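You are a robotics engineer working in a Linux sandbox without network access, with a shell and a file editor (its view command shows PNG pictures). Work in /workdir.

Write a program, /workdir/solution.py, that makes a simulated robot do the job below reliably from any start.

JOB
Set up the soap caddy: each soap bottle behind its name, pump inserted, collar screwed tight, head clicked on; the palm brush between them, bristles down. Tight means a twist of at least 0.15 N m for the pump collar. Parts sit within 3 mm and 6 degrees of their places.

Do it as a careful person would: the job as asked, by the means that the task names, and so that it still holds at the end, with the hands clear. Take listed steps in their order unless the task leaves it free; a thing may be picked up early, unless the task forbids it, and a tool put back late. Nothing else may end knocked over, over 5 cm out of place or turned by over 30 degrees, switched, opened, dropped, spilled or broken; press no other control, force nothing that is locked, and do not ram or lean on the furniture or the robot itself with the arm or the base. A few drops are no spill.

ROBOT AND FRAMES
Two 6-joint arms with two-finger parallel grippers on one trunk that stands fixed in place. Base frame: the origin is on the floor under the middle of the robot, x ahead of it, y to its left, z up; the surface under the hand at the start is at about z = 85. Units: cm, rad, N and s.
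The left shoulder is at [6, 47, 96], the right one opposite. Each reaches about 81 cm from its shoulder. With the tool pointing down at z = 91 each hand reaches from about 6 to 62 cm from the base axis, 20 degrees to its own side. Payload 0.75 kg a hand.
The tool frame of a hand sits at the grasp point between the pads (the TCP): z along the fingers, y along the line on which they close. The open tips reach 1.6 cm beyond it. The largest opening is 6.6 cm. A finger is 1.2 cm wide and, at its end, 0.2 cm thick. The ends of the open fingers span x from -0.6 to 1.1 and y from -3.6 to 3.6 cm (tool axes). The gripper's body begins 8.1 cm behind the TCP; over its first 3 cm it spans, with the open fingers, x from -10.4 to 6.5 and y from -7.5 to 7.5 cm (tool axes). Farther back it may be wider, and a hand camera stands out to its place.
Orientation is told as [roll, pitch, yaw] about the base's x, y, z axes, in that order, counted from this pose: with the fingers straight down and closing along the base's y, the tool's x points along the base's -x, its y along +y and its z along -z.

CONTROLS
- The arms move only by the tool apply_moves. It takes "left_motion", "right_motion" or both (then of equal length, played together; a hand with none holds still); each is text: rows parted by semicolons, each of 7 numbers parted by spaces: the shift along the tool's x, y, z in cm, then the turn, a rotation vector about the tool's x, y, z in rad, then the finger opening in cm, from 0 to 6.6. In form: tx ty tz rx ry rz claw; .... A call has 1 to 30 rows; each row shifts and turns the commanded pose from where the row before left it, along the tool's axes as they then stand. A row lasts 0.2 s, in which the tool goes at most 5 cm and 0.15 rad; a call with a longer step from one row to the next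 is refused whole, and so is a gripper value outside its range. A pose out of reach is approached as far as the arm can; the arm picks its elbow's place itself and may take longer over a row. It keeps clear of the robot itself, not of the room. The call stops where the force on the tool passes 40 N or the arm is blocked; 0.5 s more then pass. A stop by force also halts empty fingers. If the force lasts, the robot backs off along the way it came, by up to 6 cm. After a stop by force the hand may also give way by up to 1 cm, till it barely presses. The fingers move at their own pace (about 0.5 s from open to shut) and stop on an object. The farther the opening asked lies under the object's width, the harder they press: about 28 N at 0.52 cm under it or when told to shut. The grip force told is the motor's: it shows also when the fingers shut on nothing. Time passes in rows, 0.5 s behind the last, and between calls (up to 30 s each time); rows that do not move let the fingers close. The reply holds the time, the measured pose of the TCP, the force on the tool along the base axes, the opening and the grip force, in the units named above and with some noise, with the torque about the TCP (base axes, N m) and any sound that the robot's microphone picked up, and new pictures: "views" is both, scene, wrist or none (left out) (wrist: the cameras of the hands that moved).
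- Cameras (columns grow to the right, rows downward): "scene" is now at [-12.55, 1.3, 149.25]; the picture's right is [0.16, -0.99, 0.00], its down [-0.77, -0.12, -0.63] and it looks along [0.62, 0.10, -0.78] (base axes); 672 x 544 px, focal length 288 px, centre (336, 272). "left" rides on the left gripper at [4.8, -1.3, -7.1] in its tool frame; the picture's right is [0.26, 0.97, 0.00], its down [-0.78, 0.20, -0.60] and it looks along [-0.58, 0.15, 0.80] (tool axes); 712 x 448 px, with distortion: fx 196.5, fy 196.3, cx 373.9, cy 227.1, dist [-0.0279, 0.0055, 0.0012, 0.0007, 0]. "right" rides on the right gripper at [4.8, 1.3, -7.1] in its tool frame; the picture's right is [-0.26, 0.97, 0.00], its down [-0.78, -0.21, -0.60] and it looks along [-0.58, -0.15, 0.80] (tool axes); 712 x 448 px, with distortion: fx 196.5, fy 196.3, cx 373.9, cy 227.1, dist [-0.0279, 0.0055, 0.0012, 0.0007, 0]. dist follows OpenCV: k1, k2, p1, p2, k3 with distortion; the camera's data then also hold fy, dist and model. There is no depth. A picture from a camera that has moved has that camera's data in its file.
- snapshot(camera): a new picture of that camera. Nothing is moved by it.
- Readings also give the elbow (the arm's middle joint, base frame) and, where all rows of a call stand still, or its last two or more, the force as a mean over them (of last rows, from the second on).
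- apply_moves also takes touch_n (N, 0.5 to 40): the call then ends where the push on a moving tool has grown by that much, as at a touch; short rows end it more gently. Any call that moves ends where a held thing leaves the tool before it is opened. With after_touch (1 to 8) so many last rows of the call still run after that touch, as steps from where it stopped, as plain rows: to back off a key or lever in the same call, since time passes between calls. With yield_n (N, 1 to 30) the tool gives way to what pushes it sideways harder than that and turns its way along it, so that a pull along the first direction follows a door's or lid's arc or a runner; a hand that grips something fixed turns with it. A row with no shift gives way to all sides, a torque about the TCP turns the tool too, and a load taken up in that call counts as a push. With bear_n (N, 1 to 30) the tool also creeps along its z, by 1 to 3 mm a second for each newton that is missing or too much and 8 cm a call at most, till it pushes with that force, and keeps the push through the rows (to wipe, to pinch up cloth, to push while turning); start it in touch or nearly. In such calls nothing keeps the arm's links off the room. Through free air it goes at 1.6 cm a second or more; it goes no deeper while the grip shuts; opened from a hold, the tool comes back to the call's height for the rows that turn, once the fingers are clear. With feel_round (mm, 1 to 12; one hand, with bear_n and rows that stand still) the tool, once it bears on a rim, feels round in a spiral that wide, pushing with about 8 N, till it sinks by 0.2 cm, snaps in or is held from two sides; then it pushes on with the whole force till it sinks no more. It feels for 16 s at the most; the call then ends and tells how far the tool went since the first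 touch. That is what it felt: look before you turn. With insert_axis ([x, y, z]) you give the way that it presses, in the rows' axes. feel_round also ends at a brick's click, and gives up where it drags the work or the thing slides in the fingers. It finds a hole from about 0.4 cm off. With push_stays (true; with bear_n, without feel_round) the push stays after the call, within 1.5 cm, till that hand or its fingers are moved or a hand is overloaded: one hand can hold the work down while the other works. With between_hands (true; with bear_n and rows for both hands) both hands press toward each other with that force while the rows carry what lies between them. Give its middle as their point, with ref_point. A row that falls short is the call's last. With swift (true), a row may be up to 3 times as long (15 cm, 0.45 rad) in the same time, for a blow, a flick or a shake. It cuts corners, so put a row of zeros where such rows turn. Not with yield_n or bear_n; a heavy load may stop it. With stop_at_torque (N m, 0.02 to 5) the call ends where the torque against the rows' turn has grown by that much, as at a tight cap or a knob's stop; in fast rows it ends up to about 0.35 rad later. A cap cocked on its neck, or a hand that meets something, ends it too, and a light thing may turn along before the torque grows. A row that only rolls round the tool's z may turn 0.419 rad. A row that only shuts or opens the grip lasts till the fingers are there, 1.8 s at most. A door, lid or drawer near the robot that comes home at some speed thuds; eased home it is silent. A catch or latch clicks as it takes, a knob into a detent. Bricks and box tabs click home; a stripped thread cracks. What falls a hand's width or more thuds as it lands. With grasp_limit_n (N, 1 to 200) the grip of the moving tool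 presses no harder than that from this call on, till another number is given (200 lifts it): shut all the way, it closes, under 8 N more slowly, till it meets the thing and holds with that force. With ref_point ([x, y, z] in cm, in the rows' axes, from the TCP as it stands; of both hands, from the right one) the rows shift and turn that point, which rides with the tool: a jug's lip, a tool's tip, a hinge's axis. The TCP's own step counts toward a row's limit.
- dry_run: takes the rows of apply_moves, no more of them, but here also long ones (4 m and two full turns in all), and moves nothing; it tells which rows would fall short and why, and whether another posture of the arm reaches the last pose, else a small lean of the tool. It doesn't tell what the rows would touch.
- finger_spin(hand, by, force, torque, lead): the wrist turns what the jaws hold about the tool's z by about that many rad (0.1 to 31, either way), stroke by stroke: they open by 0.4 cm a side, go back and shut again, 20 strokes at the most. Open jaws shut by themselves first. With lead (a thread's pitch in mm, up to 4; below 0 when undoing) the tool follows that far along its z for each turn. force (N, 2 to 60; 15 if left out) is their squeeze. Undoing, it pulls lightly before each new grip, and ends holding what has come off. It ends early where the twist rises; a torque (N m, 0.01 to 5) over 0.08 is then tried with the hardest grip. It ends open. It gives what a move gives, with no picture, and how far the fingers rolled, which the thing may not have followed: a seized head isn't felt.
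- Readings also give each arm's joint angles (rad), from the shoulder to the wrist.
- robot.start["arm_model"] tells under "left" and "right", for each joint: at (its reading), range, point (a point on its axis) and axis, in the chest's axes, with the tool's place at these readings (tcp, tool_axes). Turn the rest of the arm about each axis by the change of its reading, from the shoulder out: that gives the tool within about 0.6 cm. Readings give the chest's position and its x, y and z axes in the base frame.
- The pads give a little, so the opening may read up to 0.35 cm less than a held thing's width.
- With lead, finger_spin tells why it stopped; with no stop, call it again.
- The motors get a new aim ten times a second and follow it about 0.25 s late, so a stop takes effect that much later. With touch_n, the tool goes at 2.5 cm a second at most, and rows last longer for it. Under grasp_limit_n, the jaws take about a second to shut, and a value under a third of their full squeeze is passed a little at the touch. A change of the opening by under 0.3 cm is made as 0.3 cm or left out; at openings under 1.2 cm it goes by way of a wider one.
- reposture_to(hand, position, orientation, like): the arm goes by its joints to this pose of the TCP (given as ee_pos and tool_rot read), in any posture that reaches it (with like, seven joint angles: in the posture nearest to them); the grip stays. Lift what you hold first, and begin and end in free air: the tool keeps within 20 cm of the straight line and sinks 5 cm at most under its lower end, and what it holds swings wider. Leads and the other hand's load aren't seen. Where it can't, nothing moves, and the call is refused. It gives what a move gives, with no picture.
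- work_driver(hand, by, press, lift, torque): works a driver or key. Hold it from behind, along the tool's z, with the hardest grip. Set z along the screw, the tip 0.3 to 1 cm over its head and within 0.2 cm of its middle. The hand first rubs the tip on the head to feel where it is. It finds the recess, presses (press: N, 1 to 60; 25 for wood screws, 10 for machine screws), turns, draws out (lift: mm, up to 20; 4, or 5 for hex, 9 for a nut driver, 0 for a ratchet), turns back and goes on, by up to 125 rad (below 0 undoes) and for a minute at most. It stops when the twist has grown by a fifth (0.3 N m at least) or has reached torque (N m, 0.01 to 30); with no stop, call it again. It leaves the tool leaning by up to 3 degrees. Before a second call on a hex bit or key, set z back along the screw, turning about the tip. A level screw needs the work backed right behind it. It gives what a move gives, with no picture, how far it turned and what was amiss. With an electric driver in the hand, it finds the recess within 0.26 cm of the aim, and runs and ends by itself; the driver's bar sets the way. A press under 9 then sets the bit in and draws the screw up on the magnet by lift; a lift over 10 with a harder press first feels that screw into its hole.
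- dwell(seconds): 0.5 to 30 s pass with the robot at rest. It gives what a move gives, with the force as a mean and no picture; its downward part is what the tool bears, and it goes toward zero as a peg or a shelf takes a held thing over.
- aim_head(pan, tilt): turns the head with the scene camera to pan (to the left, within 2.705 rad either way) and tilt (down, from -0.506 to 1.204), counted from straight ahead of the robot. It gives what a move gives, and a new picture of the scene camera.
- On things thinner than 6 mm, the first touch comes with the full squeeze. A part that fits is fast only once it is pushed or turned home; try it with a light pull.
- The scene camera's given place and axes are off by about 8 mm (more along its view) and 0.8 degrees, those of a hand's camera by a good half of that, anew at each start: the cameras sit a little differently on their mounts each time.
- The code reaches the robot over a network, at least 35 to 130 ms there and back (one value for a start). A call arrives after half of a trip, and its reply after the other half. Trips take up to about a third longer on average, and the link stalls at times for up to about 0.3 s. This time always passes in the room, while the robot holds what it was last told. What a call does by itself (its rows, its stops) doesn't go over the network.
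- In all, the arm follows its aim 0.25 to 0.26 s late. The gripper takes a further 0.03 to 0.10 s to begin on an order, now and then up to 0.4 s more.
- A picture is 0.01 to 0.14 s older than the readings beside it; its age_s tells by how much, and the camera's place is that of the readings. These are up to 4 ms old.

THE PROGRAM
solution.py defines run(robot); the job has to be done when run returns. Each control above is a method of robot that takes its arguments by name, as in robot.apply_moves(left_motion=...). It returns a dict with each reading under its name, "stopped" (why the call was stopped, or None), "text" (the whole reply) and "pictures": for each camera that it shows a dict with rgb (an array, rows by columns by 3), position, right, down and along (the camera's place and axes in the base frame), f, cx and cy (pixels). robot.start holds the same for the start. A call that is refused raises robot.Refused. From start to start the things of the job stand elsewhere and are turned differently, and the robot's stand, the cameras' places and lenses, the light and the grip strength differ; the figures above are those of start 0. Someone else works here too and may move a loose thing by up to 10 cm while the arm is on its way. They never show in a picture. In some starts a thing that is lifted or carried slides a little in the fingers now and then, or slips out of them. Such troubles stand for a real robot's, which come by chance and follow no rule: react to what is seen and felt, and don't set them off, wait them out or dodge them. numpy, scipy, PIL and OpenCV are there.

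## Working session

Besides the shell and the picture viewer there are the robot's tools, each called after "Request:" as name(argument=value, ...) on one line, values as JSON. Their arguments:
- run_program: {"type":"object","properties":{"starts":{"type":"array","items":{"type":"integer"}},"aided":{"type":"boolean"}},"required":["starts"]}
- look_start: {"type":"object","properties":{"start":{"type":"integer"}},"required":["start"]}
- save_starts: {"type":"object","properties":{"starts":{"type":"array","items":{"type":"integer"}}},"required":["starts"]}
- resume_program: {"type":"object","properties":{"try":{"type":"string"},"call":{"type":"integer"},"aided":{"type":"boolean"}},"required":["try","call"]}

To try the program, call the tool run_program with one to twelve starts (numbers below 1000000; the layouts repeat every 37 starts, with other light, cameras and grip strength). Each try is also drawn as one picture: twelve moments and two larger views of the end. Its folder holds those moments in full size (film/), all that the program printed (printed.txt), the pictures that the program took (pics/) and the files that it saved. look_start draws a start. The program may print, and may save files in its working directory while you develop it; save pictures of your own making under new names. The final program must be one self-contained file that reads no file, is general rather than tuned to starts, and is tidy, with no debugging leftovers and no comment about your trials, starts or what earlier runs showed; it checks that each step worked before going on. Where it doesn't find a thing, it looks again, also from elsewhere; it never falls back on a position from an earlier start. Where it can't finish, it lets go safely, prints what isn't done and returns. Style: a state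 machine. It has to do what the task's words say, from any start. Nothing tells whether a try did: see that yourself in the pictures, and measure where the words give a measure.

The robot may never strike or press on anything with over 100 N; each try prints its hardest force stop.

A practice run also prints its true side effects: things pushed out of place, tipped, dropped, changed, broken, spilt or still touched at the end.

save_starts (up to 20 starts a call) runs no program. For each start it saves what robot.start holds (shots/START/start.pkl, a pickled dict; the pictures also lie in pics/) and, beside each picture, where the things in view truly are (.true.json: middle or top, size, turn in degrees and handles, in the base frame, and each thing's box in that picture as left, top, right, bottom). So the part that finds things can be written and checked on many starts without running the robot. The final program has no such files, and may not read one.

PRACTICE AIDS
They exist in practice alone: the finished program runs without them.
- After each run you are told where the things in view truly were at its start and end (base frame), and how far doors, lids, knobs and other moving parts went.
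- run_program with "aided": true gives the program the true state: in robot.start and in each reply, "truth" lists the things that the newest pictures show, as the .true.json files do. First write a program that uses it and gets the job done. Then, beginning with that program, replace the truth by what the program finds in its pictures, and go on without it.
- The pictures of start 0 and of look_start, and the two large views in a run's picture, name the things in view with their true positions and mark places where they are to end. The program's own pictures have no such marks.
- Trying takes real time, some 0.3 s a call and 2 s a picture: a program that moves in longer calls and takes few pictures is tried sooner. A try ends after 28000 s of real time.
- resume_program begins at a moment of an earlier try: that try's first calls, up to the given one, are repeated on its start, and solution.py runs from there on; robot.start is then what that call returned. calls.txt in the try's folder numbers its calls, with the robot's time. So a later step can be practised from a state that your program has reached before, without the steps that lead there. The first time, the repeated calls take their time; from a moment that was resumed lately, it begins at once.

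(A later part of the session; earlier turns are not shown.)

```bash
cd /workdir && cat src/d_calib.py
```

```text
# ---------------------------------------------------------------- calibration

ERROR_SPREAD = np.r_[[0.02, 0.015, 0.015, 0.04, 0.04, 0.04], [1.0] * 3, [0.4, 0.4, 0.7], [0.008] * 3]


def lock_on_caddy(view, caddy, spread):
    """Turn and shift a view's camera till the caddy's outline lies on its edges. Returns the share that fits."""
    slope = slope_of(view.tint(WHITE), 2.0) * view.free[..., None]
    outline = caddy.outline(view, step=0.6)
    normals, local = view.outline(*outline)[1], view.local(outline[0])
    angles = np.arange(-spread, spread + 1e-6, 0.012)
    turns = np.array([turn([a, b, 0]) for a in angles for b in angles])
    scores = np.clip(-(sample(slope, view.pixels(local @ turns)) * normals).sum(-1), -10, 60).sum(1)
    view.axes = view.axes @ turns[np.argmax(scores)]
    origin, share = view.position.copy(), 0.0
    for reach in (9, 7, 5, 4, 3, 2, 2):
        matches, seen = match_edges(view, caddy.shape, caddy.outline(view), reach, 18)
        misfit, gradient = misfit_of(view, *matches)
        jacobian = -np.c_[gradient, cross(matches[0] - view.position, gradient)]
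        weighted = jacobian.T * robust_weights(misfit, reach / 3)
        prior = np.diag([2.0] * 3 + [100.0] * 3)
        step = -np.linalg.solve(weighted @ jacobian + prior, weighted @ misfit + prior @ np.r_[view.position - origin, 0, 0, 0])
        view.position, view.axes = view.position + step[:3], turn(step[3:]) @ view.axes
        share = (np.abs(misfit) < 1).sum() / max(seen, 70)
    return share


def error_jacobian(arm, joints, points, gradient):
    """How the misfit of points that stand in the room changes with the arm's errors."""
    (_, axes, pivots, hinges), camera = arm.true_chain(joints), arm.camera_pose(joints)[0]
    by_joints = np.stack([(cross(hinge, points - pivot) * gradient).sum(1) for pivot, hinge in zip(pivots, hinges)], 1)
    return -np.c_[by_joints, gradient, gradient @ axes, cross(points - camera, gradient) @ axes]


def telling_postures(arm, postures, marks, count):
    """The postures whose views of the marks tell most about the arm's errors, in an order that keeps the ways short."""
    lessons = []
    for joints in postures:
        points = marks[in_view(arm, joints, marks)]
        sights = points - arm.camera_pose(joints)[0]
        across = (np.eye(3) - unit(sights)[:, :, None] * unit(sights)[:, None]) / np.linalg.norm(sights, axis=1)[:, None, None]
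        jacobian = 100 * error_jacobian(arm, joints, np.repeat(points, 3, 0), across.reshape(-1, 3))
        lessons.append(jacobian.T @ jacobian / len(marks))
    lessons, known, chosen = np.array(lessons), np.diag(ERROR_SPREAD ** -2.0), []
    for _ in range(min(count, len(postures))):
        gains = np.linalg.slogdet(known + lessons)[1]
        gains[chosen] = -np.inf
        chosen.append(int(np.argmax(gains)))
        known = known + lessons[chosen[-1]]
    ordered = [max(chosen, key=lambda k: in_view(arm, postures[k], marks).sum())]
    while len(ordered) < len(chosen):
        ordered.append(min(set(chosen) - set(ordered), key=lambda k: np.abs(postures[k] - postures[ordered[-1]]).max()))
    return postures[ordered]


class Calibration:
    """Finds both arms' errors and the caddy's place from hand-camera views of the caddy."""

    def __init__(self, arms, caddy):
        self.arms, self.caddy, self.first_caddy, self.matches = arms, caddy, caddy.moved(), {}
        # For each arm its errors and the bias of its camera's edges; then the caddy's shift and turn.
        self.state, self.spread = np.zeros(35), np.r_[ERROR_SPREAD, 0.3, ERROR_SPREAD, 0.3, 1.5, 1.5, 0.03]
        self.apply()

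    def count(self, arm):
        return sum(view.arm is arm for view in self.matches)

    def apply(self):
        self.arms[0].errors, self.arms[1].errors = self.state[:15], self.state[16:31]
        self.caddy.place(self.first_caddy.foot + np.r_[self.state[32:34], 0], about_z(self.state[34]) @ self.first_caddy.axes)
        for view in self.matches:
            view.position, view.axes = view.arm.camera_pose(view.joints)

    def match(self, view, reach):
        (points, edges, normals), _ = match_edges(view, self.caddy.shape, self.caddy.outline(view), reach, 18)
        return self.caddy.local(points), edges, normals

    def add(self, view):
        """Take in a view if the caddy shows in it in a way that agrees with the other views."""
        known, state, matches = self.count(view.arm), self.state, self.matches
        if lock_on_caddy(view, self.caddy, 0.2 if known < 2 else 0.1 if known < 5 else 0.04) < 0.55:
            return
        self.matches = {**matches, view: self.match(view, 2)}
        for scale in (30, 10, 3, 1.5, 1):
            self.adjust(scale)
        for reach in (3, 2):
            self.matches = {view: self.match(view, reach) for view in self.matches}
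            worst_share = self.adjust(reach / 3)
        if worst_share < 0.75:
            self.state, self.matches = state, matches
            self.apply()

    def adjust(self, scale):
        """One Gauss-Newton step over all views. Returns the share of edges that fit in the worst view."""
        normal, pull, shares = np.diag(self.spread ** -2.0), self.state / self.spread ** 2, []
        self.apply()
        for view, (points, edges, normals) in self.matches.items():
            first, points = 16 * self.arms.index(view.arm), self.caddy.at(points)
            misfit, gradient = misfit_of(view, points, edges, normals)
            misfit, jacobian = misfit + self.state[first + 15], np.zeros((len(points), 35))
            jacobian[:, first:first + 16] = np.c_[error_jacobian(view.arm, view.joints, points, gradient), np.ones(len(points))]
            jacobian[:, 32:] = np.c_[gradient[:, :2], cross(points - self.caddy.foot, gradient)[:, 2]]
            weighted = jacobian.T * robust_weights(misfit, scale) * 2.0 / max(1.0, scale)
            normal, pull = normal + weighted @ jacobian, pull + weighted @ misfit
            shares.append((np.abs(misfit) < 1).sum() / max(len(misfit), 40))
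        self.state = self.state - np.linalg.solve(normal, pull)
        self.apply()
        return min(shares)
```

```bash
cd /workdir && cat src/e_plan.py
```

```text
# ---------------------------------------------------------------- planning

HAND_BOXES = np.array([[(-0.5, 0, -8.5), (3.5, 7.5, 1.2)], [(4.75, 0, -8.2), (1.75, 2.5, 1.3)],
                       [(-6.7, 0, -11.6), (3.7, 2.2, 1.9)], [(0, 0, -15), (3, 3, 5.3)]])
FAR_LIMIT = 69.0
BACK_OFF = 8.0
NOTHING = np.zeros((0, 3))
SPINS = np.radians(np.arange(-180, 180, 10))
LEANS = (0.0, 0.25, 0.45, 0.65, 0.85, 1.05, 1.25, 1.45, 1.65)


class Hold(NamedTuple):
    """The pose of the TCP in a thing's axes."""
    point: np.ndarray
    axes: np.ndarray

    def spun(self, angles):
        return Hold(about_z(angles) @ self.point, about_z(angles) @ self.axes)

    def tool_on(self, thing):
        return thing.at(self.point), thing.axes @ self.axes

    def thing_at(self, point, axes):
        return point - axes @ self.axes.T @ self.point, axes @ self.axes.T


class Handling(NamedTuple):
    """How a part is gripped and seated."""
    height: float   # of the gripped point on the part's axis
    pad: tuple      # where that point lies in the tool's axes
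    width: float    # the opening read while the part is held
    opening: float  # the opening with which the fingers come and go
    lean: float     # the best lean of the tool
    depth: float    # how far the part sinks once it has begun to enter its seat

    def hold(self, lean):
        return Hold(self.height * UP - leaning(0, lean) @ self.pad, leaning(0, lean))


BOTTLE_HANDLING = Handling(7.8, (0.35, 0, 0.2), 5.0, OPEN, 0.55, 2.2)
HANDLING = {
    "dish bottle": BOTTLE_HANDLING,
    "hand bottle": BOTTLE_HANDLING,
    "insert": Handling(10.9, (0.3, 0, 0.7), 0.8, 3.2, 0.5, 8.5),
    "collar": Handling(1.25, (0.3, 0, 0.8), 3.3, 5.0, 0.35, 4.2),
    "head": Handling(1.4, (0.3, 0, 0.7), 2.3, 4.2, 0.35, 1.3),
    "brush": Handling(6.1, (0.3, 0, 0.5), 3.1, 5.0, 0.8, 2.2),
}


class Approach(NamedTuple):
    """A way to a thing: the arm, its hold before the spin about the thing's axis, and the way back."""
    cost: float
    arm: Arm
    hold: Hold
    spin: float
    away: np.ndarray

    def tool_on(self, thing, back=0.0):
        point, axes = self.hold.spun(self.spin).tool_on(thing)
        return point + back * self.away, axes


def finger_points(opening):
    sections = [section for near, far, count in zip(FINGER, FINGER[1:], (4, 2, 1, 1, 2))
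                for section in np.linspace(near, far, count, endpoint=False)]
    corners = np.array([finger_corners(section, opening, side) for section in sections for side in (-1, 1)])
    return np.concatenate([corners, (corners[:, :2] + corners[:, 2:]) / 2], 1).reshape(-1, 3)


def arm_cloud(arm, joints, opening, load=NOTHING):
    """Points on the hand, its load and the forearm, and the room that each of them needs."""
    fingers, body = finger_points(opening), np.vstack([box_points(middle, half, 3.0) for middle, half in HAND_BOXES])
    point, axes, pivots, _ = arm.true_chain(joints)
    hand = point[..., None, :] + np.vstack([fingers, body, load]) @ inverse(axes)
    forearm = np.linspace(pivots[..., 3, :], pivots[..., 2, :], 8, axis=-2)
    return np.concatenate([hand, forearm], -2), np.repeat([0.15, 0.7, 0.3, 4.5], [len(fingers), len(body), len(load), 8])


def clearance(arm, joints, opening, obstacles, load=NOTHING, partner=None):
    """Spare room, up to 2 cm, between an arm and the counter, the obstacles and the other arm."""
    cloud, needs = arm_cloud(arm, joints, opening, load)
    distances = np.minimum(cloud[..., 2] - COUNTER + 0.6 * (needs < 0.2), needs + 2)
    for thing in obstacles:
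        distances = np.minimum(distances, thing.distance(cloud, needs + 2))
    other, other_needs = partner or arm_cloud(arm.partner, arm.partner.joints, arm.partner.gap)
    near = ((cloud > other.min(0) - 12) & (cloud < other.max(0) + 12)).all(-1)
    gaps, nearest = cKDTree(other).query(cloud[near])
    distances[near] = np.minimum(distances[near], gaps - 1.8 * other_needs[nearest] - 0.2)
    return (distances - needs).min(-1)


def crowding(room):
    return np.where(room > 0, 3 * ramp(room, 1.2, 0) ** 2, np.inf)


def path_strain(arm, paths):
    """The worst strain along each path; infinite where the wrist would have to flip."""
    smooth = (np.abs(np.diff(paths, axis=-2)).max((-1, -2)) < 0.9) & (np.ptp(np.sign(paths[..., 4]), axis=-1) == 0)
    return np.where(smooth, arm.strain(paths).max(-1), np.inf)


def in_view(arm, joints, points):
    """Which of the points the hand's camera would see past the fingers and their load."""
    position, axes = arm.camera_pose(joints)
    local = (points - position[..., None, :]) @ axes
    return (sample(arm.lens.free, arm.lens.pixels(local)) > 0.99) & (local[..., 2] > 3)


def plan_approach(arm, thing, hold, opening, obstacles, rise, picking):
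    """The best way for a hand to come to a thing, or leave it, while the thing can rise straight up."""
    points, axes = hold.spun(SPINS).tool_on(thing)
    best = Approach(np.inf, arm, hold, 0.0, UP)
    for aways in (-axes[..., 2], np.tile(UP, (len(SPINS), 1))):
        shifts = np.stack([BACK_OFF * aways, 0.4 * BACK_OFF * aways, 0 * aways] + [0 * aways + k * rise * UP for k in (0.5, 1)], 1)
        paths = arm.solve(points[:, None] + shifts, np.repeat(axes[:, None], 5, 1))
        costs = path_strain(arm, paths) + 0.6 * np.abs(paths[:, 2, 3]) + 0.3 * (paths[:, 2, 5] / np.pi) ** 2
        if picking:
            position, camera = arm.camera_pose(paths[:, :2])
            sight = np.einsum("nki,nkij->nkj", thing.at(hold.point * UP) - position, camera)
            costs += 3 * ramp((sight[..., 1] / sight[..., 2]).min(1), -0.7, -1.0)
            shut = finger_points(HANDLING[thing.kind].width + 1.2) @ inverse(axes) + points[:, None]
            costs += 3 * ramp(thing.distance(shut, 1.0).min(1), 0.2, -0.2)
        if picking and thing.kind == "head":
            costs += crowding(2 * (0.7 - np.abs(axes[..., 1] @ thing.axes[:, 0])))
        hopeful = np.flatnonzero(costs < min(best.cost, 50))
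        if len(hopeful):
            room = clearance(arm, paths[hopeful], opening, obstacles).min(1)
            if picking:
                room = np.minimum(room, 3 * clearance(arm, paths[hopeful, :3], opening, thing.family()).min(1))
            costs = costs[hopeful] + crowding(room)
            if costs.min() < best.cost:
                k = hopeful[np.argmin(costs)]
                best = Approach(float(costs.min()), arm, hold, SPINS[k], aways[k])
    return best


def plan_transfer(arms, part, goal, obstacles, rises):
    """The best approach for picking a part up that also lets the same hand put it at the goal."""
    handling, best = HANDLING[part.kind], Approach(np.inf, None, None, 0.0, UP)
    for lean, arm in product(sorted(LEANS, key=lambda lean: abs(lean - handling.lean)), arms):
        hold, cost = handling.hold(lean), 1.5 * abs(lean - handling.lean)
        if cost < best.cost:
            pick = plan_approach(arm, part, hold, handling.opening, obstacles, rises[0], True)
            cost += pick.cost
        if cost < best.cost:
            cost += plan_approach(arm, goal, hold, handling.opening, obstacles, rises[1], False).cost
        if cost < best.cost:
            best = pick._replace(cost=cost)
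    return best


def plan_route(arm, goal, obstacles, load=NOTHING):
    """A joint path to the goal, by way of raised postures where the straight one is crowded."""
    def detours(joints):
        point, axes = arm.pose(joints)
        inward = unit((arm.shoulder - point) * [1, 1, 0])
        shifts = np.array([up * UP + back * inward for up, back in ((5, 0), (10, 0), (6, 7), (16, 0), (13, 10), (22, 14))])
        postures = arm.postures(point + shifts, np.tile(axes, (len(shifts), 1, 1)), joints)
        return [joints] + [posture for posture in postures if np.isfinite(arm.strain(posture))]

    routes = [np.array([arm.joints, first, second, goal]) for first, second in product(detours(arm.joints), detours(goal))]
    routes.sort(key=lambda route: np.linalg.norm(np.diff(arm.pose(route)[0], axis=0), axis=1).sum())
    best, best_room = None, -np.inf
    for route in routes:
        path = np.vstack([arm.sweep(a, b) for a, b in zip(route, route[1:]) if np.any(a != b)] or [goal])
        steps = np.vstack([arm.joints, path])
        steps = np.insert(steps, range(1, len(steps)), (steps[1:] + steps[:-1]) / 2, axis=0)
        points, room = arm.pose(steps)[0], clearance(arm, steps, max(arm.gap, arm.opening), obstacles, load)
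        room = np.minimum(room, max(FAR_LIMIT, points[0, 0], points[-1, 0]) + 2 - points[:, 0])
        needed = np.min([room[end] + 0.25 * np.linalg.norm(points - points[end], axis=1) for end in (0, -1)], 0)
        spare = (room - np.minimum(needed, 1.9)).min()
        if spare > best_room:
            best, best_room = path, spare
        if spare > -0.2:
            break
    if best_room < -1.2:
        raise Setback("there is no clear route")
    return best


def plan_views_near(arm, point, axes, marks, obstacles, load):
    """Two postures near a pose from which the camera best fixes the place of the marks."""
    ahead = unit(cross(axes[:, 1], UP))
    frame = np.array([ahead, cross(UP, ahead), UP])
    tilts = (0.0, 0.3) if len(load) else (0.0, 0.35, 0.7)
    grid = np.array(list(product((3, 0, -4, -8, -13), (-7, -3.5, 0, 3.5, 7), (0, 3, 7, 11), tilts)))
    tilted = Rotation.from_rotvec(grid[:, 3:] * frame[1]).as_matrix() @ axes
    postures = arm.postures(point + grid[:, :3] @ frame, tilted)
    shares = in_view(arm, postures, marks).mean(-1)
    usable = (arm.strain(postures) < 4) & (shares > 0.3)
    usable[usable] = clearance(arm, postures[usable], arm.gap, obstacles, load) > 0.8
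    if not usable.any():
        raise Setback("the seat cannot be seen from nearby")
    postures, shares, offsets = postures[usable], shares[usable], np.linalg.norm(grid[usable] * [1, 1, 1, 15], axis=1)
    sights = marks.mean(0) - arm.camera_pose(postures)[0]
    across = np.eye(3) - unit(sights)[:, :, None] * unit(sights)[:, None]
    knowledge = across * (shares ** 2 / np.maximum((sights ** 2).sum(1), 100))[:, None, None]
    doubt = np.linalg.inv(knowledge[:, None] + knowledge + np.diag([1e-5, 1e-5, 4e-4]))
    costs = np.sqrt(doubt[..., 0, 0] + doubt[..., 1, 1]) * (1 + 0.025 * (offsets[:, None] + offsets))
    pair = sorted(set(np.unravel_index(np.argmin(costs), costs.shape)), key=lambda k: -offsets[k])
    return postures[pair]


def lookouts(arm, marks, obstacles, floor, seed=0):
    """Random postures above a floor from which the camera sees most of the marks, and how much of them."""
    random, count = np.random.default_rng(seed), 6000
    points = marks.mean(0) * [1, 1, 0] + random.uniform([-24, -18, floor], [16, 18, floor + 9], (count, 3))
    axes = leaning(arm.heading_to(points) + random.uniform(-0.8, 0.8, count), random.uniform(0, 1.1, count),
                   random.choice([0, 1, 2], count) * random.uniform(-1.6, 1.6, count))
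    postures = arm.postures(points, axes)
    postures = postures[(arm.strain(postures) < 1.0) & (points[:, 0] > 20) & (np.abs(postures[:, 3]) < 1.3)]
    shares = in_view(arm, postures, marks).mean(-1)
    ample = np.flatnonzero(shares > 0.8 * shares.max(initial=0))[:400]
    postures, shares = postures[ample], shares[ample]
    cloud, needs = arm_cloud(arm, postures, OPEN)
    safe = (cloud[..., 2] - needs > floor - 3).all(1) & (cloud[..., 0] < FAR_LIMIT + 2).all(1) & (shares > 0)
    safe &= clearance(arm, postures, OPEN, obstacles) > 1.9
    return postures[safe], shares[safe]


def lookout_behind(arm, marks, outward, obstacles):
    """A posture from which the camera sees marks on a face that is turned away from the robot, or None."""
    random, count = np.random.default_rng(0), 4000
    cameras = marks.mean(0) + np.outer(random.uniform(5, 15, count), outward) + random.uniform([0, -9, 14], [0, 9, 22], (count, 3))
    axes = leaning(arm.heading_to(cameras) + random.uniform(-0.7, 0.7, count), random.uniform(0, 1.1, count),
                   random.uniform(-3.0, 3.0, count))
    postures = arm.postures(cameras - axes @ arm.mount()[0], axes)
    merit = in_view(arm, postures, marks).mean(-1) * (unit(cameras - marks.mean(0)) @ outward) * (arm.strain(postures) < 2)
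    for k in np.argsort(-merit)[:300]:
        cloud, needs = arm_cloud(arm, postures[k], OPEN)
        low, far = (cloud[:, 2] - needs).min() < COUNTER + 11, cloud[:, 0].max() > FAR_LIMIT + 1
        if merit[k] > 0.15 and not low and not far and clearance(arm, postures[k], OPEN, obstacles) > 1.9:
            return postures[k]
    return None


class Twist(NamedTuple):
    """How one hand holds a bottle while the other turns its collar, from a first spin to a last."""
    cost: float
    brace: Approach
    turner: Approach
    last_spin: float


def plan_strokes(arm, collar, obstacles, partner):
    """The best approach for turning a collar clockwise beside the other hand, and the spin at which a stroke ends."""
    handling, best = HANDLING["collar"], (Approach(np.inf, arm, None, 0.0, UP), 0.0)
    spins = arm.heading_to(collar.foot) + np.radians(np.arange(100, -101, -5))
    for lean in (0.0, 0.3, 0.55, 0.8, 1.0, 1.2):
        hold = handling.hold(lean)
        points, axes = hold.spun(spins).tool_on(collar)
        postures = arm.postures(points, axes)
        costs = arm.strain(postures) + np.where(np.abs(postures[:, 3]) < 1.45, 0, np.inf)
        hopeful = costs < 3.5
        room = clearance(arm, postures[hopeful], handling.opening, obstacles, partner=partner)
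        costs[hopeful], costs[~hopeful] = costs[hopeful] + crowding(room), np.inf
        jumps = np.abs(np.diff(postures, axis=0)).max(1) > 0.3
        for first in np.flatnonzero(np.isfinite(costs)):
            spans = range(first + 6, min(first + 33, len(spins)))
            cost, last = min(((costs[first:k + 1].max() + 45 / (k - first) + 0.5 * lean, k)
                              for k in spans if not jumps[first:k].any()), default=(np.inf, 0))
            if cost < best[0].cost:
                away = -axes[first, :, 2]
                ways = arm.solve(points[first] + np.outer([0, 3, 6], away), np.tile(axes[first], (3, 1, 1)), postures[first])
                if np.isfinite(path_strain(arm, ways)) and clearance(arm, ways, handling.opening, obstacles, partner=partner).min() > 0:
                    best = Approach(cost, arm, hold, spins[first], away), spins[last]
    return best


def plan_twist(arms, bottle, collar, obstacles):
    """The best way for one hand to hold a bottle from the side while the other screws its collar on."""
    best = Twist(np.inf, None, None, 0.0)
    bare = [thing for thing in obstacles if thing.kind != "collar" or thing not in bottle.family()]
    for arm, lean in product(arms, (1.1, 1.25, 1.4)):
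        hold, options = BOTTLE_HANDLING._replace(height=7.3).hold(lean), []
        spins = arm.heading_to(bottle.foot) + np.radians(np.arange(-70, 71, 14))
        for spin, point, axes in zip(spins, *hold.spun(spins).tool_on(bottle)):
            path = arm.solve(point - np.outer([7, 3.5, 0], axes[:, 2]), np.tile(axes, (3, 1, 1)))
            cost = 0.6 * float(path_strain(arm, path))
            if cost < best.cost:
                cost += float(crowding(clearance(arm, path, OPEN, [t for t in obstacles if t is not bottle]).min()))
                options.append((Approach(cost, arm, hold, spin, -axes[:, 2]), path[-1]))
        for brace, posture in sorted(options, key=lambda option: option[0].cost)[:4]:
            if brace.cost + 1.4 < best.cost:
                partner = arm_cloud(arm, posture, BOTTLE_HANDLING.width)
                turner, last_spin = plan_strokes(arm.partner, collar, bare, partner)
                if brace.cost + turner.cost < best.cost:
                    best = Twist(brace.cost + turner.cost, brace, turner, last_spin)
    return best
```

```bash
cd /workdir && cat src/f_scene.py
```

```text
# ---------------------------------------------------------------- what is on the counter

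STOCK = {"caddy": 1, "stand": 1, "dish bottle": 1, "hand bottle": 1, "brush": 1, "collar": 2, "head": 2, "insert": 2}
WORK_MIDDLE, WORK_EXTENT = np.array([51.5, 8.0, COUNTER]), (24.5, 53.0)
UPRIGHT_YAWS = {"caddy": range(40, 141, 5), "stand": range(0, 180, 10), "head": range(0, 360, 20), "insert": ()}
LEAST_SCORE = {"caddy": 0.6, "stand": 0.45, "dish bottle": 0.45, "hand bottle": 0.35, "brush": 0.35,
               "collar": 0.6, "head": 0.62, "insert": 0.55}
# The ways in which a part comes to rest when it falls: how far it is tipped, and how it is rolled about its axis.
FALLEN = {"dish bottle": [(90, 0)], "hand bottle": [(90, 0)], "brush": [(98, 0)], "insert": [(84, 0)],
          "collar": [(90, 0)], "head": [(90, 90), (90, -90)]}
ON_COUNTER = (0.8, 0.8, 0.08, 0, 0, 0.15)
IN_SEAT = (0.25, 0.25, 0.08, 0.004, 0.004, 0)
GOOD_SHARE = 0.42


def resting(kind, spot, axes):
    """A thing with these axes that rests on the counter with its middle over a spot."""
    thing = Thing(kind, spot, axes)
    return thing.moved(np.r_[(spot - thing.middle())[:2], COUNTER - thing.at(thing.shape.skin)[:, 2].min()])


def upright_poses(kind, spot):
    return [Thing(kind, spot, about_z(np.radians(yaw))) for yaw in UPRIGHT_YAWS.get(kind, [0])]


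def fallen_poses(kind, spot):
    return [resting(kind, spot, about_z(np.radians(yaw)) @ about_y(np.radians(tip)) @ about_z(np.radians(roll)))
            for tip, roll in FALLEN.get(kind, ()) for yaw in range(0, 360, 12)]


class Scene:
    """The things that rest on the counter, what they carry, and the thing in a hand."""

    def __init__(self):
        self.loose, self.held = [], None

    def things(self, without=None):
        left_out = without.family() if without else []
        return [thing for root in self.loose for thing in root.family() if thing not in left_out]

    def all_of(self, kind):
        known = self.things() + (self.held.family() if self.held else [])
        return [thing for thing in known if thing.kind == kind and not thing.doubted]

    def one(self, kind):
        return next(iter(self.all_of(kind)), None)

    def lineage(self, thing):
        """The things that carry a thing, from the counter up, and the thing itself."""
        return [carrier for carrier in self.things() if thing in carrier.family()]

    def remove(self, thing):
        carriers = self.lineage(thing)
        (carriers[-2].carries if len(carriers) > 1 else self.loose).remove(thing)

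    def others(self, thing):
        return [other for other in self.things() if other is not thing]

    def match(self, thing, view, radius):
        """Search round a thing's place. Returns the best score, the pose there, and how much of it should show."""
        wide = radius > 5
        free = uncovered(view, self.things(thing) if wide else self.others(thing))
        expected = (sample(free, view.project(thing.outline(view)[0])) > 0.5).mean()
        if thing.kind == "head":
            turns = np.radians(range(-180, 180, 20))
        elif len(thing.shape.boxes) or thing.tilt() > 0.5:
            turns = np.radians(range(-48, 49, 6) if wide else range(-12, 13, 4))
        else:
            turns = [0.0]
        found = search(view, free, [thing.moved(rotation=about_z(angle)) for angle in turns], (radius, radius))
        return (*(found[0] if found else (0.0, thing)), expected)

    def discover(self, kind, view, trials, extent):
        """Add the things of a kind that show in a view and are not known yet."""
        missing = STOCK[kind] - len(self.all_of(kind))
        if missing <= 0 or not trials:
            return
        found = [thing for score, thing in search(view, uncovered(view, self.things()), trials, extent)
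                 if score > LEAST_SCORE[kind] and self.plausible(thing)]
        self.loose += found[:missing]
        if found and kind == "stand":
            found[0].carries = [Thing("insert", found[0].at([x, 0, 0.9])) for x in (-2.8, 2.8)]

    def plausible(self, thing):
        skin = thing.at(thing.shape.skin)
        return all(other.distance(skin, 0.0).min() > -0.9 for other in self.things(thing))

    def take_stock(self, view):
        """Bring the known things up to date from a wide view, and add those that are missing."""
        for thing in sorted(self.loose, key=lambda thing: list(STOCK).index(thing.kind)):
            score, _, expected = self.match(thing, view, 1.6)
            if expected > 0.3 and score < 0.75 * expected * LEAST_SCORE[thing.kind]:
                score, pose, _ = self.match(thing, view, 12.0)
                if score > LEAST_SCORE[thing.kind] * (0.7 if thing.carries else 1.0):
                    thing.place(pose.foot, pose.axes)
                    thing.doubted = False
                elif expected > 0.8 and not thing.carries and thing.kind != "caddy":
                    self.loose.remove(thing)
        for kind in STOCK:
            self.discover(kind, view, upright_poses(kind, WORK_MIDDLE), WORK_EXTENT)

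    def refine(self, thing, view):
        """Mend a thing's place a little by one more close view."""
        share, pose = fit(thing, [view], self.others(thing), (0.08, 0.08, 0.02, 0, 0, 0.002), reaches=(5, 3, 2, 2))
        if share > GOOD_SHARE:
            thing.place(pose.foot, pose.axes)

    def locate(self, thing, views):
        """Fit a thing, and those that carry it, to close views. Returns whether it is there."""
        root, *carried = self.lineage(thing)
        share, pose = fit(root, views, self.others(root), ON_COUNTER, reaches=(8, 5, 4, 3, 2, 2))
        for radius, enough in ((2.5, 0.7), (12.0, GOOD_SHARE)):
            if share < enough:
                score, start, expected = self.match(root, views[-1], radius)
                if score > 0.2 and (expected > 0.3 or root is thing):
                    recent = views if norm(start.foot - root.foot) < 2.5 else views[-1:]
                    other_share, other_pose = fit(start, recent, self.things(root), ON_COUNTER)
                    if other_share > max(share + 0.08, GOOD_SHARE):
                        share, pose = other_share, other_pose
        for member, inner in zip([root] + carried, carried + [None]):
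            if share > GOOD_SHARE * 0.8:
                member.place(pose.foot, pose.axes)
            if inner:
                share, pose = fit(inner, views, self.others(inner), IN_SEAT)
        return share > GOOD_SHARE * 0.8

    def free_spots(self, view, room):
        """Places on the counter with bare room around them."""
        spots = np.array(list(product(np.arange(35, 52, 2.5), np.arange(-30, 41, 2.5), [COUNTER])))
        discs = spots[:, None] + np.vstack([circle(0, radius, np.linspace(0, 6.2, 20)) for radius in (0.8, 2.2, 3.6, 5)])
        bare = sample(view.colour, view.project(discs)).max((1, 2)) < 105
        for thing in self.things():
            bare &= np.linalg.norm(thing.at(thing.shape.skin)[:, :2] - spots[:, None, :2], axis=2).min(1) > room
        return spots[bare]


NAMES_READ = 0.12


def name_evidence(view, caddy, others):
    """Above zero if the green name shows at the caddy's +x end or the orange one at its -x end, below if swapped."""
    face, evidence = np.sign(caddy.local(view.position)[1]) * 3.5, 0.0
    ratio = np.log((view.colour[..., 0] + 4) / (view.colour[..., 1] + 4))
    free = uncovered(view, [other for other in others if norm(other.middle() - view.position) < norm(caddy.foot - view.position) + 5])
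    plain = view.project(caddy.at([[x, face, 1.5] for x in np.linspace(-10, 10, 41)]))
    steep = abs(unit(caddy.local(view.position) - [0, face, 1.5])[1]) < 0.25 or abs(caddy.local(view.position)[1]) < 3.5
    for end in () if steep else (1, -1):
        patch = view.project(caddy.at([[end * x, face, z] for x in np.arange(5.5, 9.6, 0.1) for z in (1.1, 1.3, 1.5, 1.7, 1.9)]))
        seen = (sample(free, patch) > 0.99) & (sample(view.colour, patch).max(-1) > 60)
        paper = (sample(free, plain) > 0.99) & (sample(view.likeness(WHITE), plain) > 0.3)
        if seen.mean() > 0.5 and paper.sum() > 5:
            tinge = (sample(ratio, patch)[seen] - np.median(sample(ratio, plain)[paper])).mean()
            evidence -= end * np.sign(tinge) * max(0.0, abs(tinge) - 0.025)
    return evidence
```

```bash
cd /workdir && cat src/g_job.py
```

```text
# ---------------------------------------------------------------- the job

HOLE_SPACING = 7.5
CADDY_FLOOR = 0.8
# How high the foot of a seated part lies over the foot of the insert or bottle that takes it.
SEAT_HEIGHT = {"insert": 3.1, "collar": 7.9, "head": 10.8}
THREAD_TRAVEL, THREAD_TURN = 0.6, 4 * np.pi
CLICK_TRAVEL = 0.45
GIVE = 0.9
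TWIST_WANTED = 0.28
MOST_SETBACKS = 7


class State(Enum):
    FIND_CADDY = auto()
    CALIBRATE = auto()
    READ_NAMES = auto()
    SURVEY = auto()
    CHOOSE = auto()
    SEEK = auto()
    PLAN = auto()
    PICK = auto()
    CARRY = auto()
    SEAT = auto()
    LET_GO = auto()
    BRACE = auto()
    SCREW = auto()
    CLICK = auto()
    RECOVER = auto()
    FINISH = auto()
    DONE = auto()


class Step(NamedTuple):
    action: str
    kind: str
    bottle: str = ""

    def __str__(self):
        return f"{self.action} the {self.kind}" + (f" of the {self.bottle}" if self.bottle not in ("", self.kind) else "")


class Job:
    """The state machine. Each state has a method of its name, which returns the next state."""

    def __init__(self, robot):
        self.robot, self.scene = robot, Scene()
        self.arms = left, right = Arm(robot, "left"), Arm(robot, "right")
        left.partner, right.partner = right, left
        self.head_camera = self.overview = None
        self.holes, self.steps, self.step, self.setbacks = {}, [], None, {}
        # The part in transfer, the spot on the counter if it is not bound for its seat, and how it is held.
        self.part = self.spot = self.way = self.hold = self.twist = None
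        self.hold_share = 0.0

    def run(self, state=State.FIND_CADDY):
        while state is not State.DONE:
            try:
                state = getattr(self, state.name.lower())()
            except (Setback, self.robot.Refused) as setback:
                print(f"Setback in {state.name}: {setback}")
                self.setbacks[self.step] = self.setbacks.get(self.step, 0) + 1
                state = State.FINISH if self.setbacks[self.step] > MOST_SETBACKS + 4 else State.RECOVER

    # Knowledge

    def base_of(self, step):
        """The thing that takes the step's part, if it is ready for it."""
        if step.kind not in SEAT_HEIGHT:
            return self.scene.one("caddy")
        bottle = self.scene.one(step.bottle)
        return bottle and bottle.part(step.bottle if step.kind == "insert" else "insert")

    def seated(self, step):
        base = self.base_of(step)
        return base and base.part(step.kind)

    def is_done(self, step):
        part = self.seated(step)
        return bool(part) and (step.action == "seat" or part.fast)

    def seat_of(self, step):
        base = self.base_of(step)
        if step.kind in SEAT_HEIGHT:
            return base.on_axis(SEAT_HEIGHT[step.kind])
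        return base.at([self.holes[step.kind], 0, CADDY_FLOOR])

    def goal(self):
        """The part, upright where it is to be put."""
        return Thing(self.part.kind, self.seat_of(self.step) if self.spot is None else self.spot)

    def entry_depth(self):
        return HANDLING[self.part.kind].depth if self.spot is None else 0.0

    def rise_of(self, part):
        return HANDLING[part.kind].depth + 1.5 if part not in self.scene.loose else 3.0

    # Motion

    def load_of(self, arm):
        """Points on what the hand carries, in its own axes."""
        if not self.scene.held or arm is not self.way.arm:
            return NOTHING
        point, axes = self.hold.tool_on(self.scene.held)
        return (np.vstack([thing.at(thing.shape.skin) for thing in self.scene.held.family()]) - point) @ axes

    def go(self, arm, posture):
        arm.travel(plan_route(arm, posture, self.scene.things(), self.load_of(arm)))

    def park(self, arm):
        point = np.array([33.0, 42.0 * arm.side, 116.0])
        lean = np.arccos(-self.hold.axes[2, 2]) if len(self.load_of(arm)) else 0.3
        if norm(arm.pose()[0] - point) > 3:
            self.go(arm, arm.postures(point, leaning(arm.heading_to(point), lean)))

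    def back_away(self, arm, away, distance=6.0):
        point, axes = arm.pose()
        arm.follow(arm.line(point + distance * away, axes, step=1.5))

    def lower(self, arm, point, axes):
        """Lower the tool in short steps till something holds it up. Returns how far above the point that is."""
        arm.anchor()
        level = arm.pose()[0][2]
        while level > point[2] - GIVE and arm.pose()[0][2] - level < GIVE:
            level = max(level - 0.7, point[2] - GIVE - 0.01)
            arm.follow(arm.line(np.r_[point[:2], level], axes, arm.goal, 0.35), rest=1, touching=True)
        return arm.pose()[0][2] - point[2]

    def press(self, arm, pushes):
        """Bear down harder and harder till a snap is heard."""
        for push in pushes:
            if "snap" not in arm.heard:
                point, axes = arm.pose()
                arm.follow(arm.line(point, axes, arm.goal).repeat(2, 0), rest=2, touching=True, push=push)
        return "snap" in arm.heard

    # Seeing

    def head_view(self):
        view = View(self.robot.snapshot(camera="scene")["pictures"]["scene"])
        view.position, view.axes = self.head_camera or (view.position, view.axes)
        return view

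    def look(self, arm):
        """A hand's view; what the hand holds is checked in it and then struck from it."""
        view = arm.look()
        if len(self.load_of(arm)):
            self.check_hold(arm, view)
            view.free = uncovered(view, self.scene.held.family())
        return view

    def check_hold(self, arm, view):
        """Make sure that the part is still in the hand, and find its new pose if it has slid."""
        part, (point, axes) = self.scene.held, arm.pose()
        if arm.gap < 0.5 * HANDLING[part.kind].width:
            raise Setback(f"the {part.kind} is no longer in the hand")
        part.place(*self.hold.thing_at(point, axes))
        pivot, riders = HANDLING[part.kind].height, part.family()[1:]
        share, _ = fit(part, [view], riders, (0.02, 0.02, 0.02, 0.003, 0.003, 0.003), axes, pivot, (3, 2))
        if share < 0.8 * self.hold_share:
            starts = [part.moved(-sunk * UP, turn(swing * axes[:, 1]), pivot)
                      for sunk, swing in product((0.0, 0.4, 0.9), (0.0, -0.15, 0.15))]
            best, pose = max((fit(start, [view], (), (0.25, 0.03, 0.25, 0.005, 0.1, 0.005), axes, pivot, (9, 6, 4, 3, 2))
                              for start in starts), key=lambda result: result[0])
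            if best > share + 0.12:
                part.place(pose.foot, pose.axes)
                self.hold, self.hold_share = Hold(part.local(point), part.axes.T @ axes), best

    def watch(self, arm, thing, point, axes):
        """Fix a thing's place from two postures near a pose. Returns the views, or None if it is not there."""
        skin, views = thing.shape.skin, []
        marks = thing.at(skin[skin[:, 2] > thing.shape.height - 3.4])
        for posture in plan_views_near(arm, point, axes, marks, self.scene.things(), self.load_of(arm)):
            self.go(arm, posture)
            views.append(self.look(arm))
            before = thing.middle()
            found = self.scene.locate(thing, views)
            if found and norm(thing.middle() - before) > 2.5:
                return views[-1:]
        return views if found else None

    # States: getting ready

    def find_caddy(self):
        for arm in self.arms:
            arm.opening = OPEN
            self.park(arm)
        for spot in ((45, 8), (50, 25), (50, -10)):
            offset = np.r_[spot, COUNTER] - self.robot.start["pictures"]["scene"]["position"]
            reply = self.robot.aim_head(pan=float(np.arctan2(offset[1], offset[0])), tilt=float(np.arcsin(-unit(offset)[2])))
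            self.scene, self.head_camera = Scene(), None
            self.scene.take_stock(View(reply["pictures"]["scene"]))
            if self.scene.one("caddy"):
                return State.CALIBRATE
        raise Setback("the caddy is not in sight")

    def calibrate(self):
        caddy = self.scene.one("caddy")
        calibration, marks = Calibration(self.arms, caddy), box_points(*caddy.shape.boxes[0], 4.0)
        for arm in self.arms:
            postures, _ = lookouts(arm, caddy.at(marks), self.scene.things(), COUNTER + 19, self.setbacks.get(None, 0))
            for posture in telling_postures(arm, postures, caddy.at(marks), 9):
                self.go(arm, posture)
                calibration.add(arm.look())
            self.park(arm)
            if calibration.count(arm) < 6:
                raise Setback("the views of the caddy do not agree")
        view = self.head_view()
        if lock_on_caddy(view, caddy, 0.04) < 0.5:
            raise Setback("the caddy is not where the hands saw it")
        self.head_camera, self.name_views = (view.position, view.axes), list(calibration.matches)
        self.scene.loose = [caddy]
        self.scene.take_stock(view)
        return State.READ_NAMES

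    def read_names(self):
        caddy = self.scene.one("caddy")
        votes = [name_evidence(view, caddy, self.scene.others(caddy)) for view in self.name_views]
        far_side = np.sign(caddy.axes[0, 1]) * 3.5
        for arm, end in product(self.arms, (HOLE_SPACING, -HOLE_SPACING)):
            if abs(np.sum(votes)) < NAMES_READ:
                marks = caddy.at([[end + x, far_side, 1.5] for x in np.linspace(-2.5, 2.5, 9)])
                posture = lookout_behind(arm, marks, np.sign(far_side) * caddy.axes[:, 1], self.scene.things())
                if posture is not None:
                    self.park(arm.partner)
                    self.go(arm, posture)
                    view = arm.look()
                    self.scene.locate(caddy, [view])
                    votes.append(name_evidence(view, caddy, self.scene.others(caddy)))
        if abs(np.sum(votes)) < NAMES_READ:
            raise Setback("the names on the caddy cannot be read")
        dish_end = np.sign(np.sum(votes)) * HOLE_SPACING
        self.holes = {"dish bottle": dish_end, "hand bottle": -dish_end, "brush": 0.0}
        bottles = sorted(("dish bottle", "hand bottle"), key=lambda kind: -caddy.at([self.holes[kind], 0, 0])[1])
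        for bottle in bottles:
            self.steps += [Step("seat", bottle, bottle), Step("seat", "insert", bottle),
                           Step("seat", "collar", bottle), Step("tighten", "collar", bottle)]
        self.steps += [Step(action, "head", bottle) for bottle in bottles for action in ("seat", "click")]
        self.steps.append(Step("seat", "brush"))
        return State.SURVEY

    def survey(self):
        for arm in self.arms:
            self.park(arm)
        self.overview = self.head_view()
        self.scene.take_stock(self.overview)
        return State.CARRY if self.scene.held else State.CHOOSE

    # States: deciding

    def open_steps(self):
        """The steps that can be taken, in order. A bottle that was taken out for its collar waits for that."""
        blocked = set()
        for step in self.steps:
            bottle = self.scene.one(step.bottle)
            waits = (step.kind == step.bottle and bottle and bottle.set_aside
                     and not any(self.given_up(other) for other in self.steps if other.bottle == step.bottle)
                     and not self.is_done(Step("tighten", "collar", step.bottle)))
            if self.is_done(step) or waits:
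                continue
            if self.given_up(step) or (step.bottle in blocked and step.kind != step.bottle):
                blocked.add(step.bottle)
            else:
                yield step

    def given_up(self, step):
        return self.setbacks.get(step, 0) >= MOST_SETBACKS

    def choose(self):
        self.step = next(self.open_steps(), None)
        if self.step is None:
            return State.FINISH
        if self.step.action == "click":
            return State.CLICK
        if self.step.kind == "collar":
            bottle = self.scene.one(self.step.bottle)
            collar = Thing("collar", self.seat_of(self.step) - THREAD_TRAVEL * UP)
            self.twist = plan_twist(self.arms, bottle, collar, self.scene.things())
            if self.twist.cost > 10.5 and not bottle.set_aside:
                return self.set_aside(bottle)
            if self.step.action == "tighten":
                return State.BRACE
        return State.PLAN

    def spare_parts(self):
        return [part for part in self.scene.all_of(self.step.kind) if self.scene.lineage(part)[0].kind in (part.kind, "stand")]

    def plan(self):
        if not self.spare_parts():
            return State.SEEK
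        goal, depth = Thing(self.step.kind, self.seat_of(self.step)), HANDLING[self.step.kind].depth
        ways = [(plan_transfer(self.arms, part, goal, self.scene.things(part), (self.rise_of(part), depth + 1.5)), part)
                for part in self.spare_parts()]
        way, part = min(ways, key=lambda entry: entry[0].cost + 0.02 * norm(entry[1].foot - goal.foot))
        if way.cost < 9:
            self.way, self.part, self.spot = way, part, None
            return State.PICK
        return self.set_aside(self.scene.one(self.step.bottle) if part.kind == "insert" else part)

    def set_aside(self, part):
        """Plan to put a part on a free spot from which the step can be done."""
        seat, obstacles, best = self.seat_of(self.step), self.scene.things(part), (np.inf, None, None)
        spots = self.scene.free_spots(self.overview, 6.5)
        for spot in sorted(spots, key=lambda spot: norm(spot - [40, 0, COUNTER]))[:24:2]:
            moved = Thing(part.kind, spot)
            if part.kind == self.step.kind:
                onward = plan_transfer(self.arms, moved, Thing(part.kind, seat), obstacles, (3.0, HANDLING[part.kind].depth + 1.5))
            else:
                collar = Thing("collar", spot + (SEAT_HEIGHT["insert"] + SEAT_HEIGHT["collar"] - THREAD_TRAVEL) * UP)
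                onward = plan_twist(self.arms, moved, collar, obstacles + [moved])
            if onward.cost < best[0]:
                way = plan_transfer(self.arms, part, moved, obstacles, (self.rise_of(part), 2.0))
                best = min(best, (way.cost + onward.cost, way, spot), key=lambda entry: entry[0])
            if best[0] < 5:
                break
        if best[1] is None:
            raise Setback(f"no hand can bring the {part.kind} to where it is needed")
        self.part, (_, self.way, self.spot) = part, best
        return State.PICK

    def seek(self):
        """Look for a missing part, also lying down, and also with the hands' cameras."""
        kind = self.step.kind
        self.scene.discover(kind, self.overview, fallen_poses(kind, WORK_MIDDLE), WORK_EXTENT)
        for x, y in product((38, 58), (0, 25, -25, 48)):
            if self.spare_parts():
                return State.PLAN
            spot, arm = np.array([x, y, COUNTER]), self.arms[y <= 0]
            postures, shares = lookouts(arm, spot + circle(0, 12, np.arange(12.0)), self.scene.things(), COUNTER + 21,
                                        self.setbacks.get(self.step, 0))
            if len(postures):
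                self.park(arm.partner)
                self.go(arm, postures[np.argmax(shares)])
                view = arm.look()
                for sought in ("stand", kind) if kind == "insert" else (kind,):
                    self.scene.discover(sought, view, upright_poses(sought, spot), (13, 16))
                    self.scene.discover(sought, view, fallen_poses(sought, spot), (13, 16))
        if not self.spare_parts():
            for thing in self.scene.things():
                thing.doubted = False
            raise Setback(f"no {kind} is in sight")
        return State.PLAN

    # States: moving a part

    def pick(self):
        if not self.grasp(self.part):
            return State.CHOOSE
        self.take_up(self.way.arm, self.part)
        return State.CARRY

    def grasp(self, part):
        """Close the fingers on a part. Returns False if it has moved so far that a new plan is needed."""
        arm, way, handling = self.way.arm, self.way, HANDLING[part.kind]
        planned_point, planned_axes = way.tool_on(part)
        self.park(arm.partner)
        arm.opening = handling.opening
        views = self.watch(arm, part, *way.tool_on(part, 5.0))
        for back in (BACK_OFF, 3.0):
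            if not views:
                self.lose_sight_of(part)
            point, axes = way.tool_on(part)
            if norm(point - planned_point) > 2.5 or norm(turn_vector(axes @ planned_axes.T)) > 0.35:
                return False
            if back == BACK_OFF:
                self.go(arm, arm.postures(*way.tool_on(part, back)))
            else:
                arm.follow(arm.line(*way.tool_on(part, back), step=1.5))
                views = views if self.scene.locate(part, views + [arm.look()]) else None
        if not views:
            self.lose_sight_of(part)
        if norm(way.tool_on(part)[0] - point) > 1.0:
            self.back_away(arm, way.away)
            return False
        point, axes = way.tool_on(part)
        arm.follow(arm.line(point, axes), rest=1)
        arm.settle(point, axes, 0.18, 0.2, 3)
        arm.grip(0)
        if abs(arm.gap - handling.width) > 0.6:
            raise Setback(f"the fingers did not close on the {part.kind}")
        return True

    def lose_sight_of(self, part):
        part.doubted = not part.carries and self.scene.lineage(part)[0].kind != "caddy"
        raise Setback(f"the {part.kind} is not where it was seen")

    def take_up(self, arm, part):
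        """Note how the fingers hold the part, and lift it clear."""
        view, rise, height = arm.look(), self.rise_of(part), HANDLING[part.kind].height
        point, axes = arm.pose()
        centred = part.moved(axes[:, 1] * ((point - part.on_axis(height)) @ axes[:, 1]))
        self.hold_share, pose = fit(centred, [view], self.scene.others(part), (0.04, 0.06, 0.04, 0.01, 0.01, 0.05), axes, height)
        part.place(pose.foot, pose.axes)
        self.scene.remove(part)
        self.scene.held, self.hold = part, Hold(part.local(point), part.axes.T @ axes)
        view.free = uncovered(view, part.family())
        arm.follow(arm.line(point + rise * UP, axes))

    def carry(self):
        arm, part, depth = self.way.arm, self.part, self.entry_depth()
        way = plan_approach(arm, self.goal(), self.hold, HANDLING[part.kind].opening, self.scene.things(), depth + 1.5, False)
        if np.isinf(way.cost):
            return self.put_down()
        self.way = way
        if self.spot is None:
            point, axes = way.tool_on(self.goal())
            if not self.watch(arm, self.base_of(self.step), point + (depth + 2.0) * UP, axes):
                raise Setback(f"the seat of the {part.kind} is not where it was seen")
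            if norm(way.tool_on(self.goal())[0] - point) > 2.0:
                return State.CARRY
        return State.SEAT

    def put_down(self):
        """Choose a free spot for the part in the hand."""
        arm, part = self.way.arm, self.part
        for spot in sorted(self.scene.free_spots(self.overview, 6.0), key=lambda spot: norm(spot - [40, 12 * arm.side, COUNTER]))[:20]:
            way = plan_approach(arm, Thing(part.kind, spot), self.hold, HANDLING[part.kind].opening, self.scene.things(), 2.0, False)
            if way.cost < 8 and part.kind != "insert":
                self.way, self.spot = way, spot
                return State.SEAT
        raise Setback(f"there is no place for the {part.kind}")

    def seat(self):
        arm, part, depth = self.way.arm, self.part, self.entry_depth()
        slack = {"head": CLICK_TRAVEL + 0.4, "collar": 1.3}.get(part.kind, 0.8) if self.spot is None else 1.5
        nudges = [np.zeros(3)] * 2 + [0.12 * (1 + k // 4) * circle(0, 1, np.array([2.4 * k]))[0] for k in range(8)]
        point, axes = self.way.tool_on(self.goal())
        self.go(arm, arm.postures(point + (depth + 2.0) * UP, axes))
        for nudge in nudges:
            view = self.look(arm)
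            if self.spot is None:
                self.scene.refine(self.base_of(self.step), view)
            point, axes = self.way._replace(hold=self.hold).tool_on(self.goal())
            point = point + nudge
            over = point + (min(depth, 2.8 if part.kind == "collar" else depth) + 0.6) * UP
            arm.follow(arm.line(point + (depth + 0.8) * UP, axes), rest=1)
            arm.follow(arm.line(over, axes), rest=1)
            arm.settle(over, axes, 0.07 if part.kind in ("collar", "head") else 0.13, 0.35, 6)
            arm.heard = ""
            if self.lower(arm, point, axes) < slack:
                part.fast = part.kind == "head" and self.spot is None and self.press(arm, (15, 20, 24))
                return State.LET_GO
            arm.relax()
            arm.follow(arm.line(point + (depth + 1.5) * UP, axes))
        raise Setback(f"the {part.kind} does not go in")

    def let_go(self):
        arm, part = self.way.arm, self.part
        arm.relax()
        part.place(*self.hold.thing_at(*arm.pose()))
        arm.grip(HANDLING[part.kind].opening)
        self.scene.held = None
        upright = turn(np.arcsin(min(1.0, norm(cross(part.axes[:, 2], UP)))) * unit(cross(part.axes[:, 2], UP))) @ part.axes
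        part.place(self.goal().foot, upright)
        part.set_aside = self.spot is not None and part.kind != self.step.kind
        (self.base_of(self.step).carries if self.spot is None else self.scene.loose).append(part)
        share, rise = self.inspect(arm, part)
        if self.spot is None and (share < 0.2 or rise > 1.3):
            self.scene.remove(part)
            raise Setback(f"the {part.kind} does not sit in its place")
        return State.SURVEY

    def inspect(self, arm, part):
        """Draw the hand back from a part. Returns how well the part shows, and how far it stands above its place."""
        self.back_away(arm, self.way.away, 3.0)
        share, pose = fit(part, [arm.look()], self.scene.others(part), (0.2, 0.2, 0.4, 0.02, 0.02, 0.05))
        self.back_away(arm, self.way.away, BACK_OFF - 3.0)
        return share, pose.foot[2] - part.foot[2]

    # States: making parts fast

    def brace(self):
        if np.isinf(self.twist.cost):
            raise Setback("the hands cannot both reach the bottle")
        bottle, way = self.scene.one(self.step.bottle), self.twist.brace
        arm, turner = way.arm, self.twist.turner
        collar = Thing("collar", self.seat_of(self.step) - THREAD_TRAVEL * UP)
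        planned = bottle.middle()
        arm.opening, turner.arm.opening = OPEN, HANDLING["collar"].opening
        self.go(arm, arm.postures(*way.tool_on(Thing(bottle.kind, bottle.foot), 7.0)))
        if not self.scene.locate(bottle, [arm.look()]):
            raise Setback("the bottle is not where it was seen")
        if norm(bottle.middle() - planned) > 2.0:
            return State.SURVEY
        point, axes = way.tool_on(Thing(bottle.kind, bottle.foot))
        arm.follow(arm.line(point, axes), rest=1)
        arm.settle(point, axes, 0.15, 0.3, 3)
        arm.grip(0)
        if abs(arm.gap - BOTTLE_HANDLING.width) > 0.6:
            raise Setback("the fingers did not close on the bottle")
        self.go(turner.arm, turner.arm.postures(*turner.tool_on(collar, 6.0)))
        view = turner.arm.look()
        for thing in (bottle, bottle.part("insert")):
            self.scene.refine(thing, view)
        return State.SCREW

    def screw(self):
        (_, brace, turner, last_spin), handling = self.twist, HANDLING["collar"]
        arm, bottle, collar = turner.arm, self.scene.one(self.step.bottle), self.seated(self.step)
        home = Thing("collar", bottle.on_axis(SEAT_HEIGHT["insert"] + SEAT_HEIGHT["collar"] - THREAD_TRAVEL))
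        spins, pitch = np.linspace(turner.spin, last_spin, int((turner.spin - last_spin) / 0.07) + 2, retstep=True)
        arm.follow(arm.line(*turner.tool_on(home)), rest=1)
        most = max(collar.turned, THREAD_TURN) + 1.5 * np.pi
        while not collar.fast and collar.turned < most:
            arm.settle(*turner.tool_on(home), 0.2, 0.25, 3)
            arm.grip(0)
            if abs(arm.gap - handling.width) > 0.5:
                raise Setback("the fingers did not close on the collar")
            stroke, done = arm.solve(*turner.hold.spun(spins).tool_on(home), arm.joints), 1
            arm.anchor()
            while done < len(stroke) and not collar.fast:
                rows = stroke[done:done + max(3, int((collar.turned - 0.93 * THREAD_TURN) / pitch))]
                arm.follow(rows, rest=2, touching=True, push=4.0)
                done, collar.turned = done + len(rows), collar.turned - len(rows) * pitch
                collar.fast = (arm.torque[2] - brace.arm.torque[2]) / 2 > TWIST_WANTED
            arm.relax()
            arm.grip(handling.opening)
            if not collar.fast:
                arm.follow(stroke[-2::-1][len(stroke) % 2::2], rest=1)
        self.back_away(arm, -arm.pose()[1][:, 2])
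        self.park(arm)
        brace.arm.relax()
        brace.arm.grip(OPEN)
        self.back_away(brace.arm, brace.away, 7.0)
        if not collar.fast:
            raise Setback("the collar does not get tight")
        collar.place(bottle.part("insert").on_axis(SEAT_HEIGHT["collar"] - THREAD_TRAVEL), np.eye(3))
        return State.SURVEY

    def click(self):
        """Take hold of a head that sits on its stem without having clicked, and press it home."""
        head, handling = self.seated(self.step), HANDLING["head"]
        self.way = min((plan_approach(arm, head, handling.hold(lean), handling.opening, self.scene.things(head), 1.0, True)
                        for arm, lean in product(self.arms, LEANS[:5])), key=lambda way: way.cost)
        if np.isinf(self.way.cost):
            raise Setback("no hand can reach the head")
        if not self.grasp(head):
            return State.CHOOSE
        arm = self.way.arm
        arm.heard = ""
        head.fast = self.press(arm, (10, 18, 24, 30))
        arm.relax()
        arm.grip(handling.opening)
        head.place(self.seat_of(self.step), head.axes)
        share, rise = self.inspect(arm, head)
        head.fast = head.fast or (share > GOOD_SHARE and rise < CLICK_TRAVEL / 2)
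        if not head.fast:
            raise Setback("the head does not click on")
        return State.SURVEY

    # States: ending

    def recover(self):
        """Free the hands, but keep hold of a part that is being carried."""
        for arm in self.arms:
            carrying = len(self.load_of(arm)) > 0
            if carrying and arm.gap < 0.5 * HANDLING[self.part.kind].width:
                self.scene.held, carrying = None, False
            if not carrying and arm.opening == 0:
                arm.relax()
                arm.grip(min(OPEN, arm.gap + 2.5))
                self.back_away(arm, -arm.pose()[1][:, 2], 5.0)
        return State.SURVEY if self.steps else State.FIND_CADDY

    def finish(self):
        for step in self.steps:
            if not self.is_done(step):
                print(f"Not done: {step}")
        return State.DONE


def run(robot):
    Job(robot).run()
```

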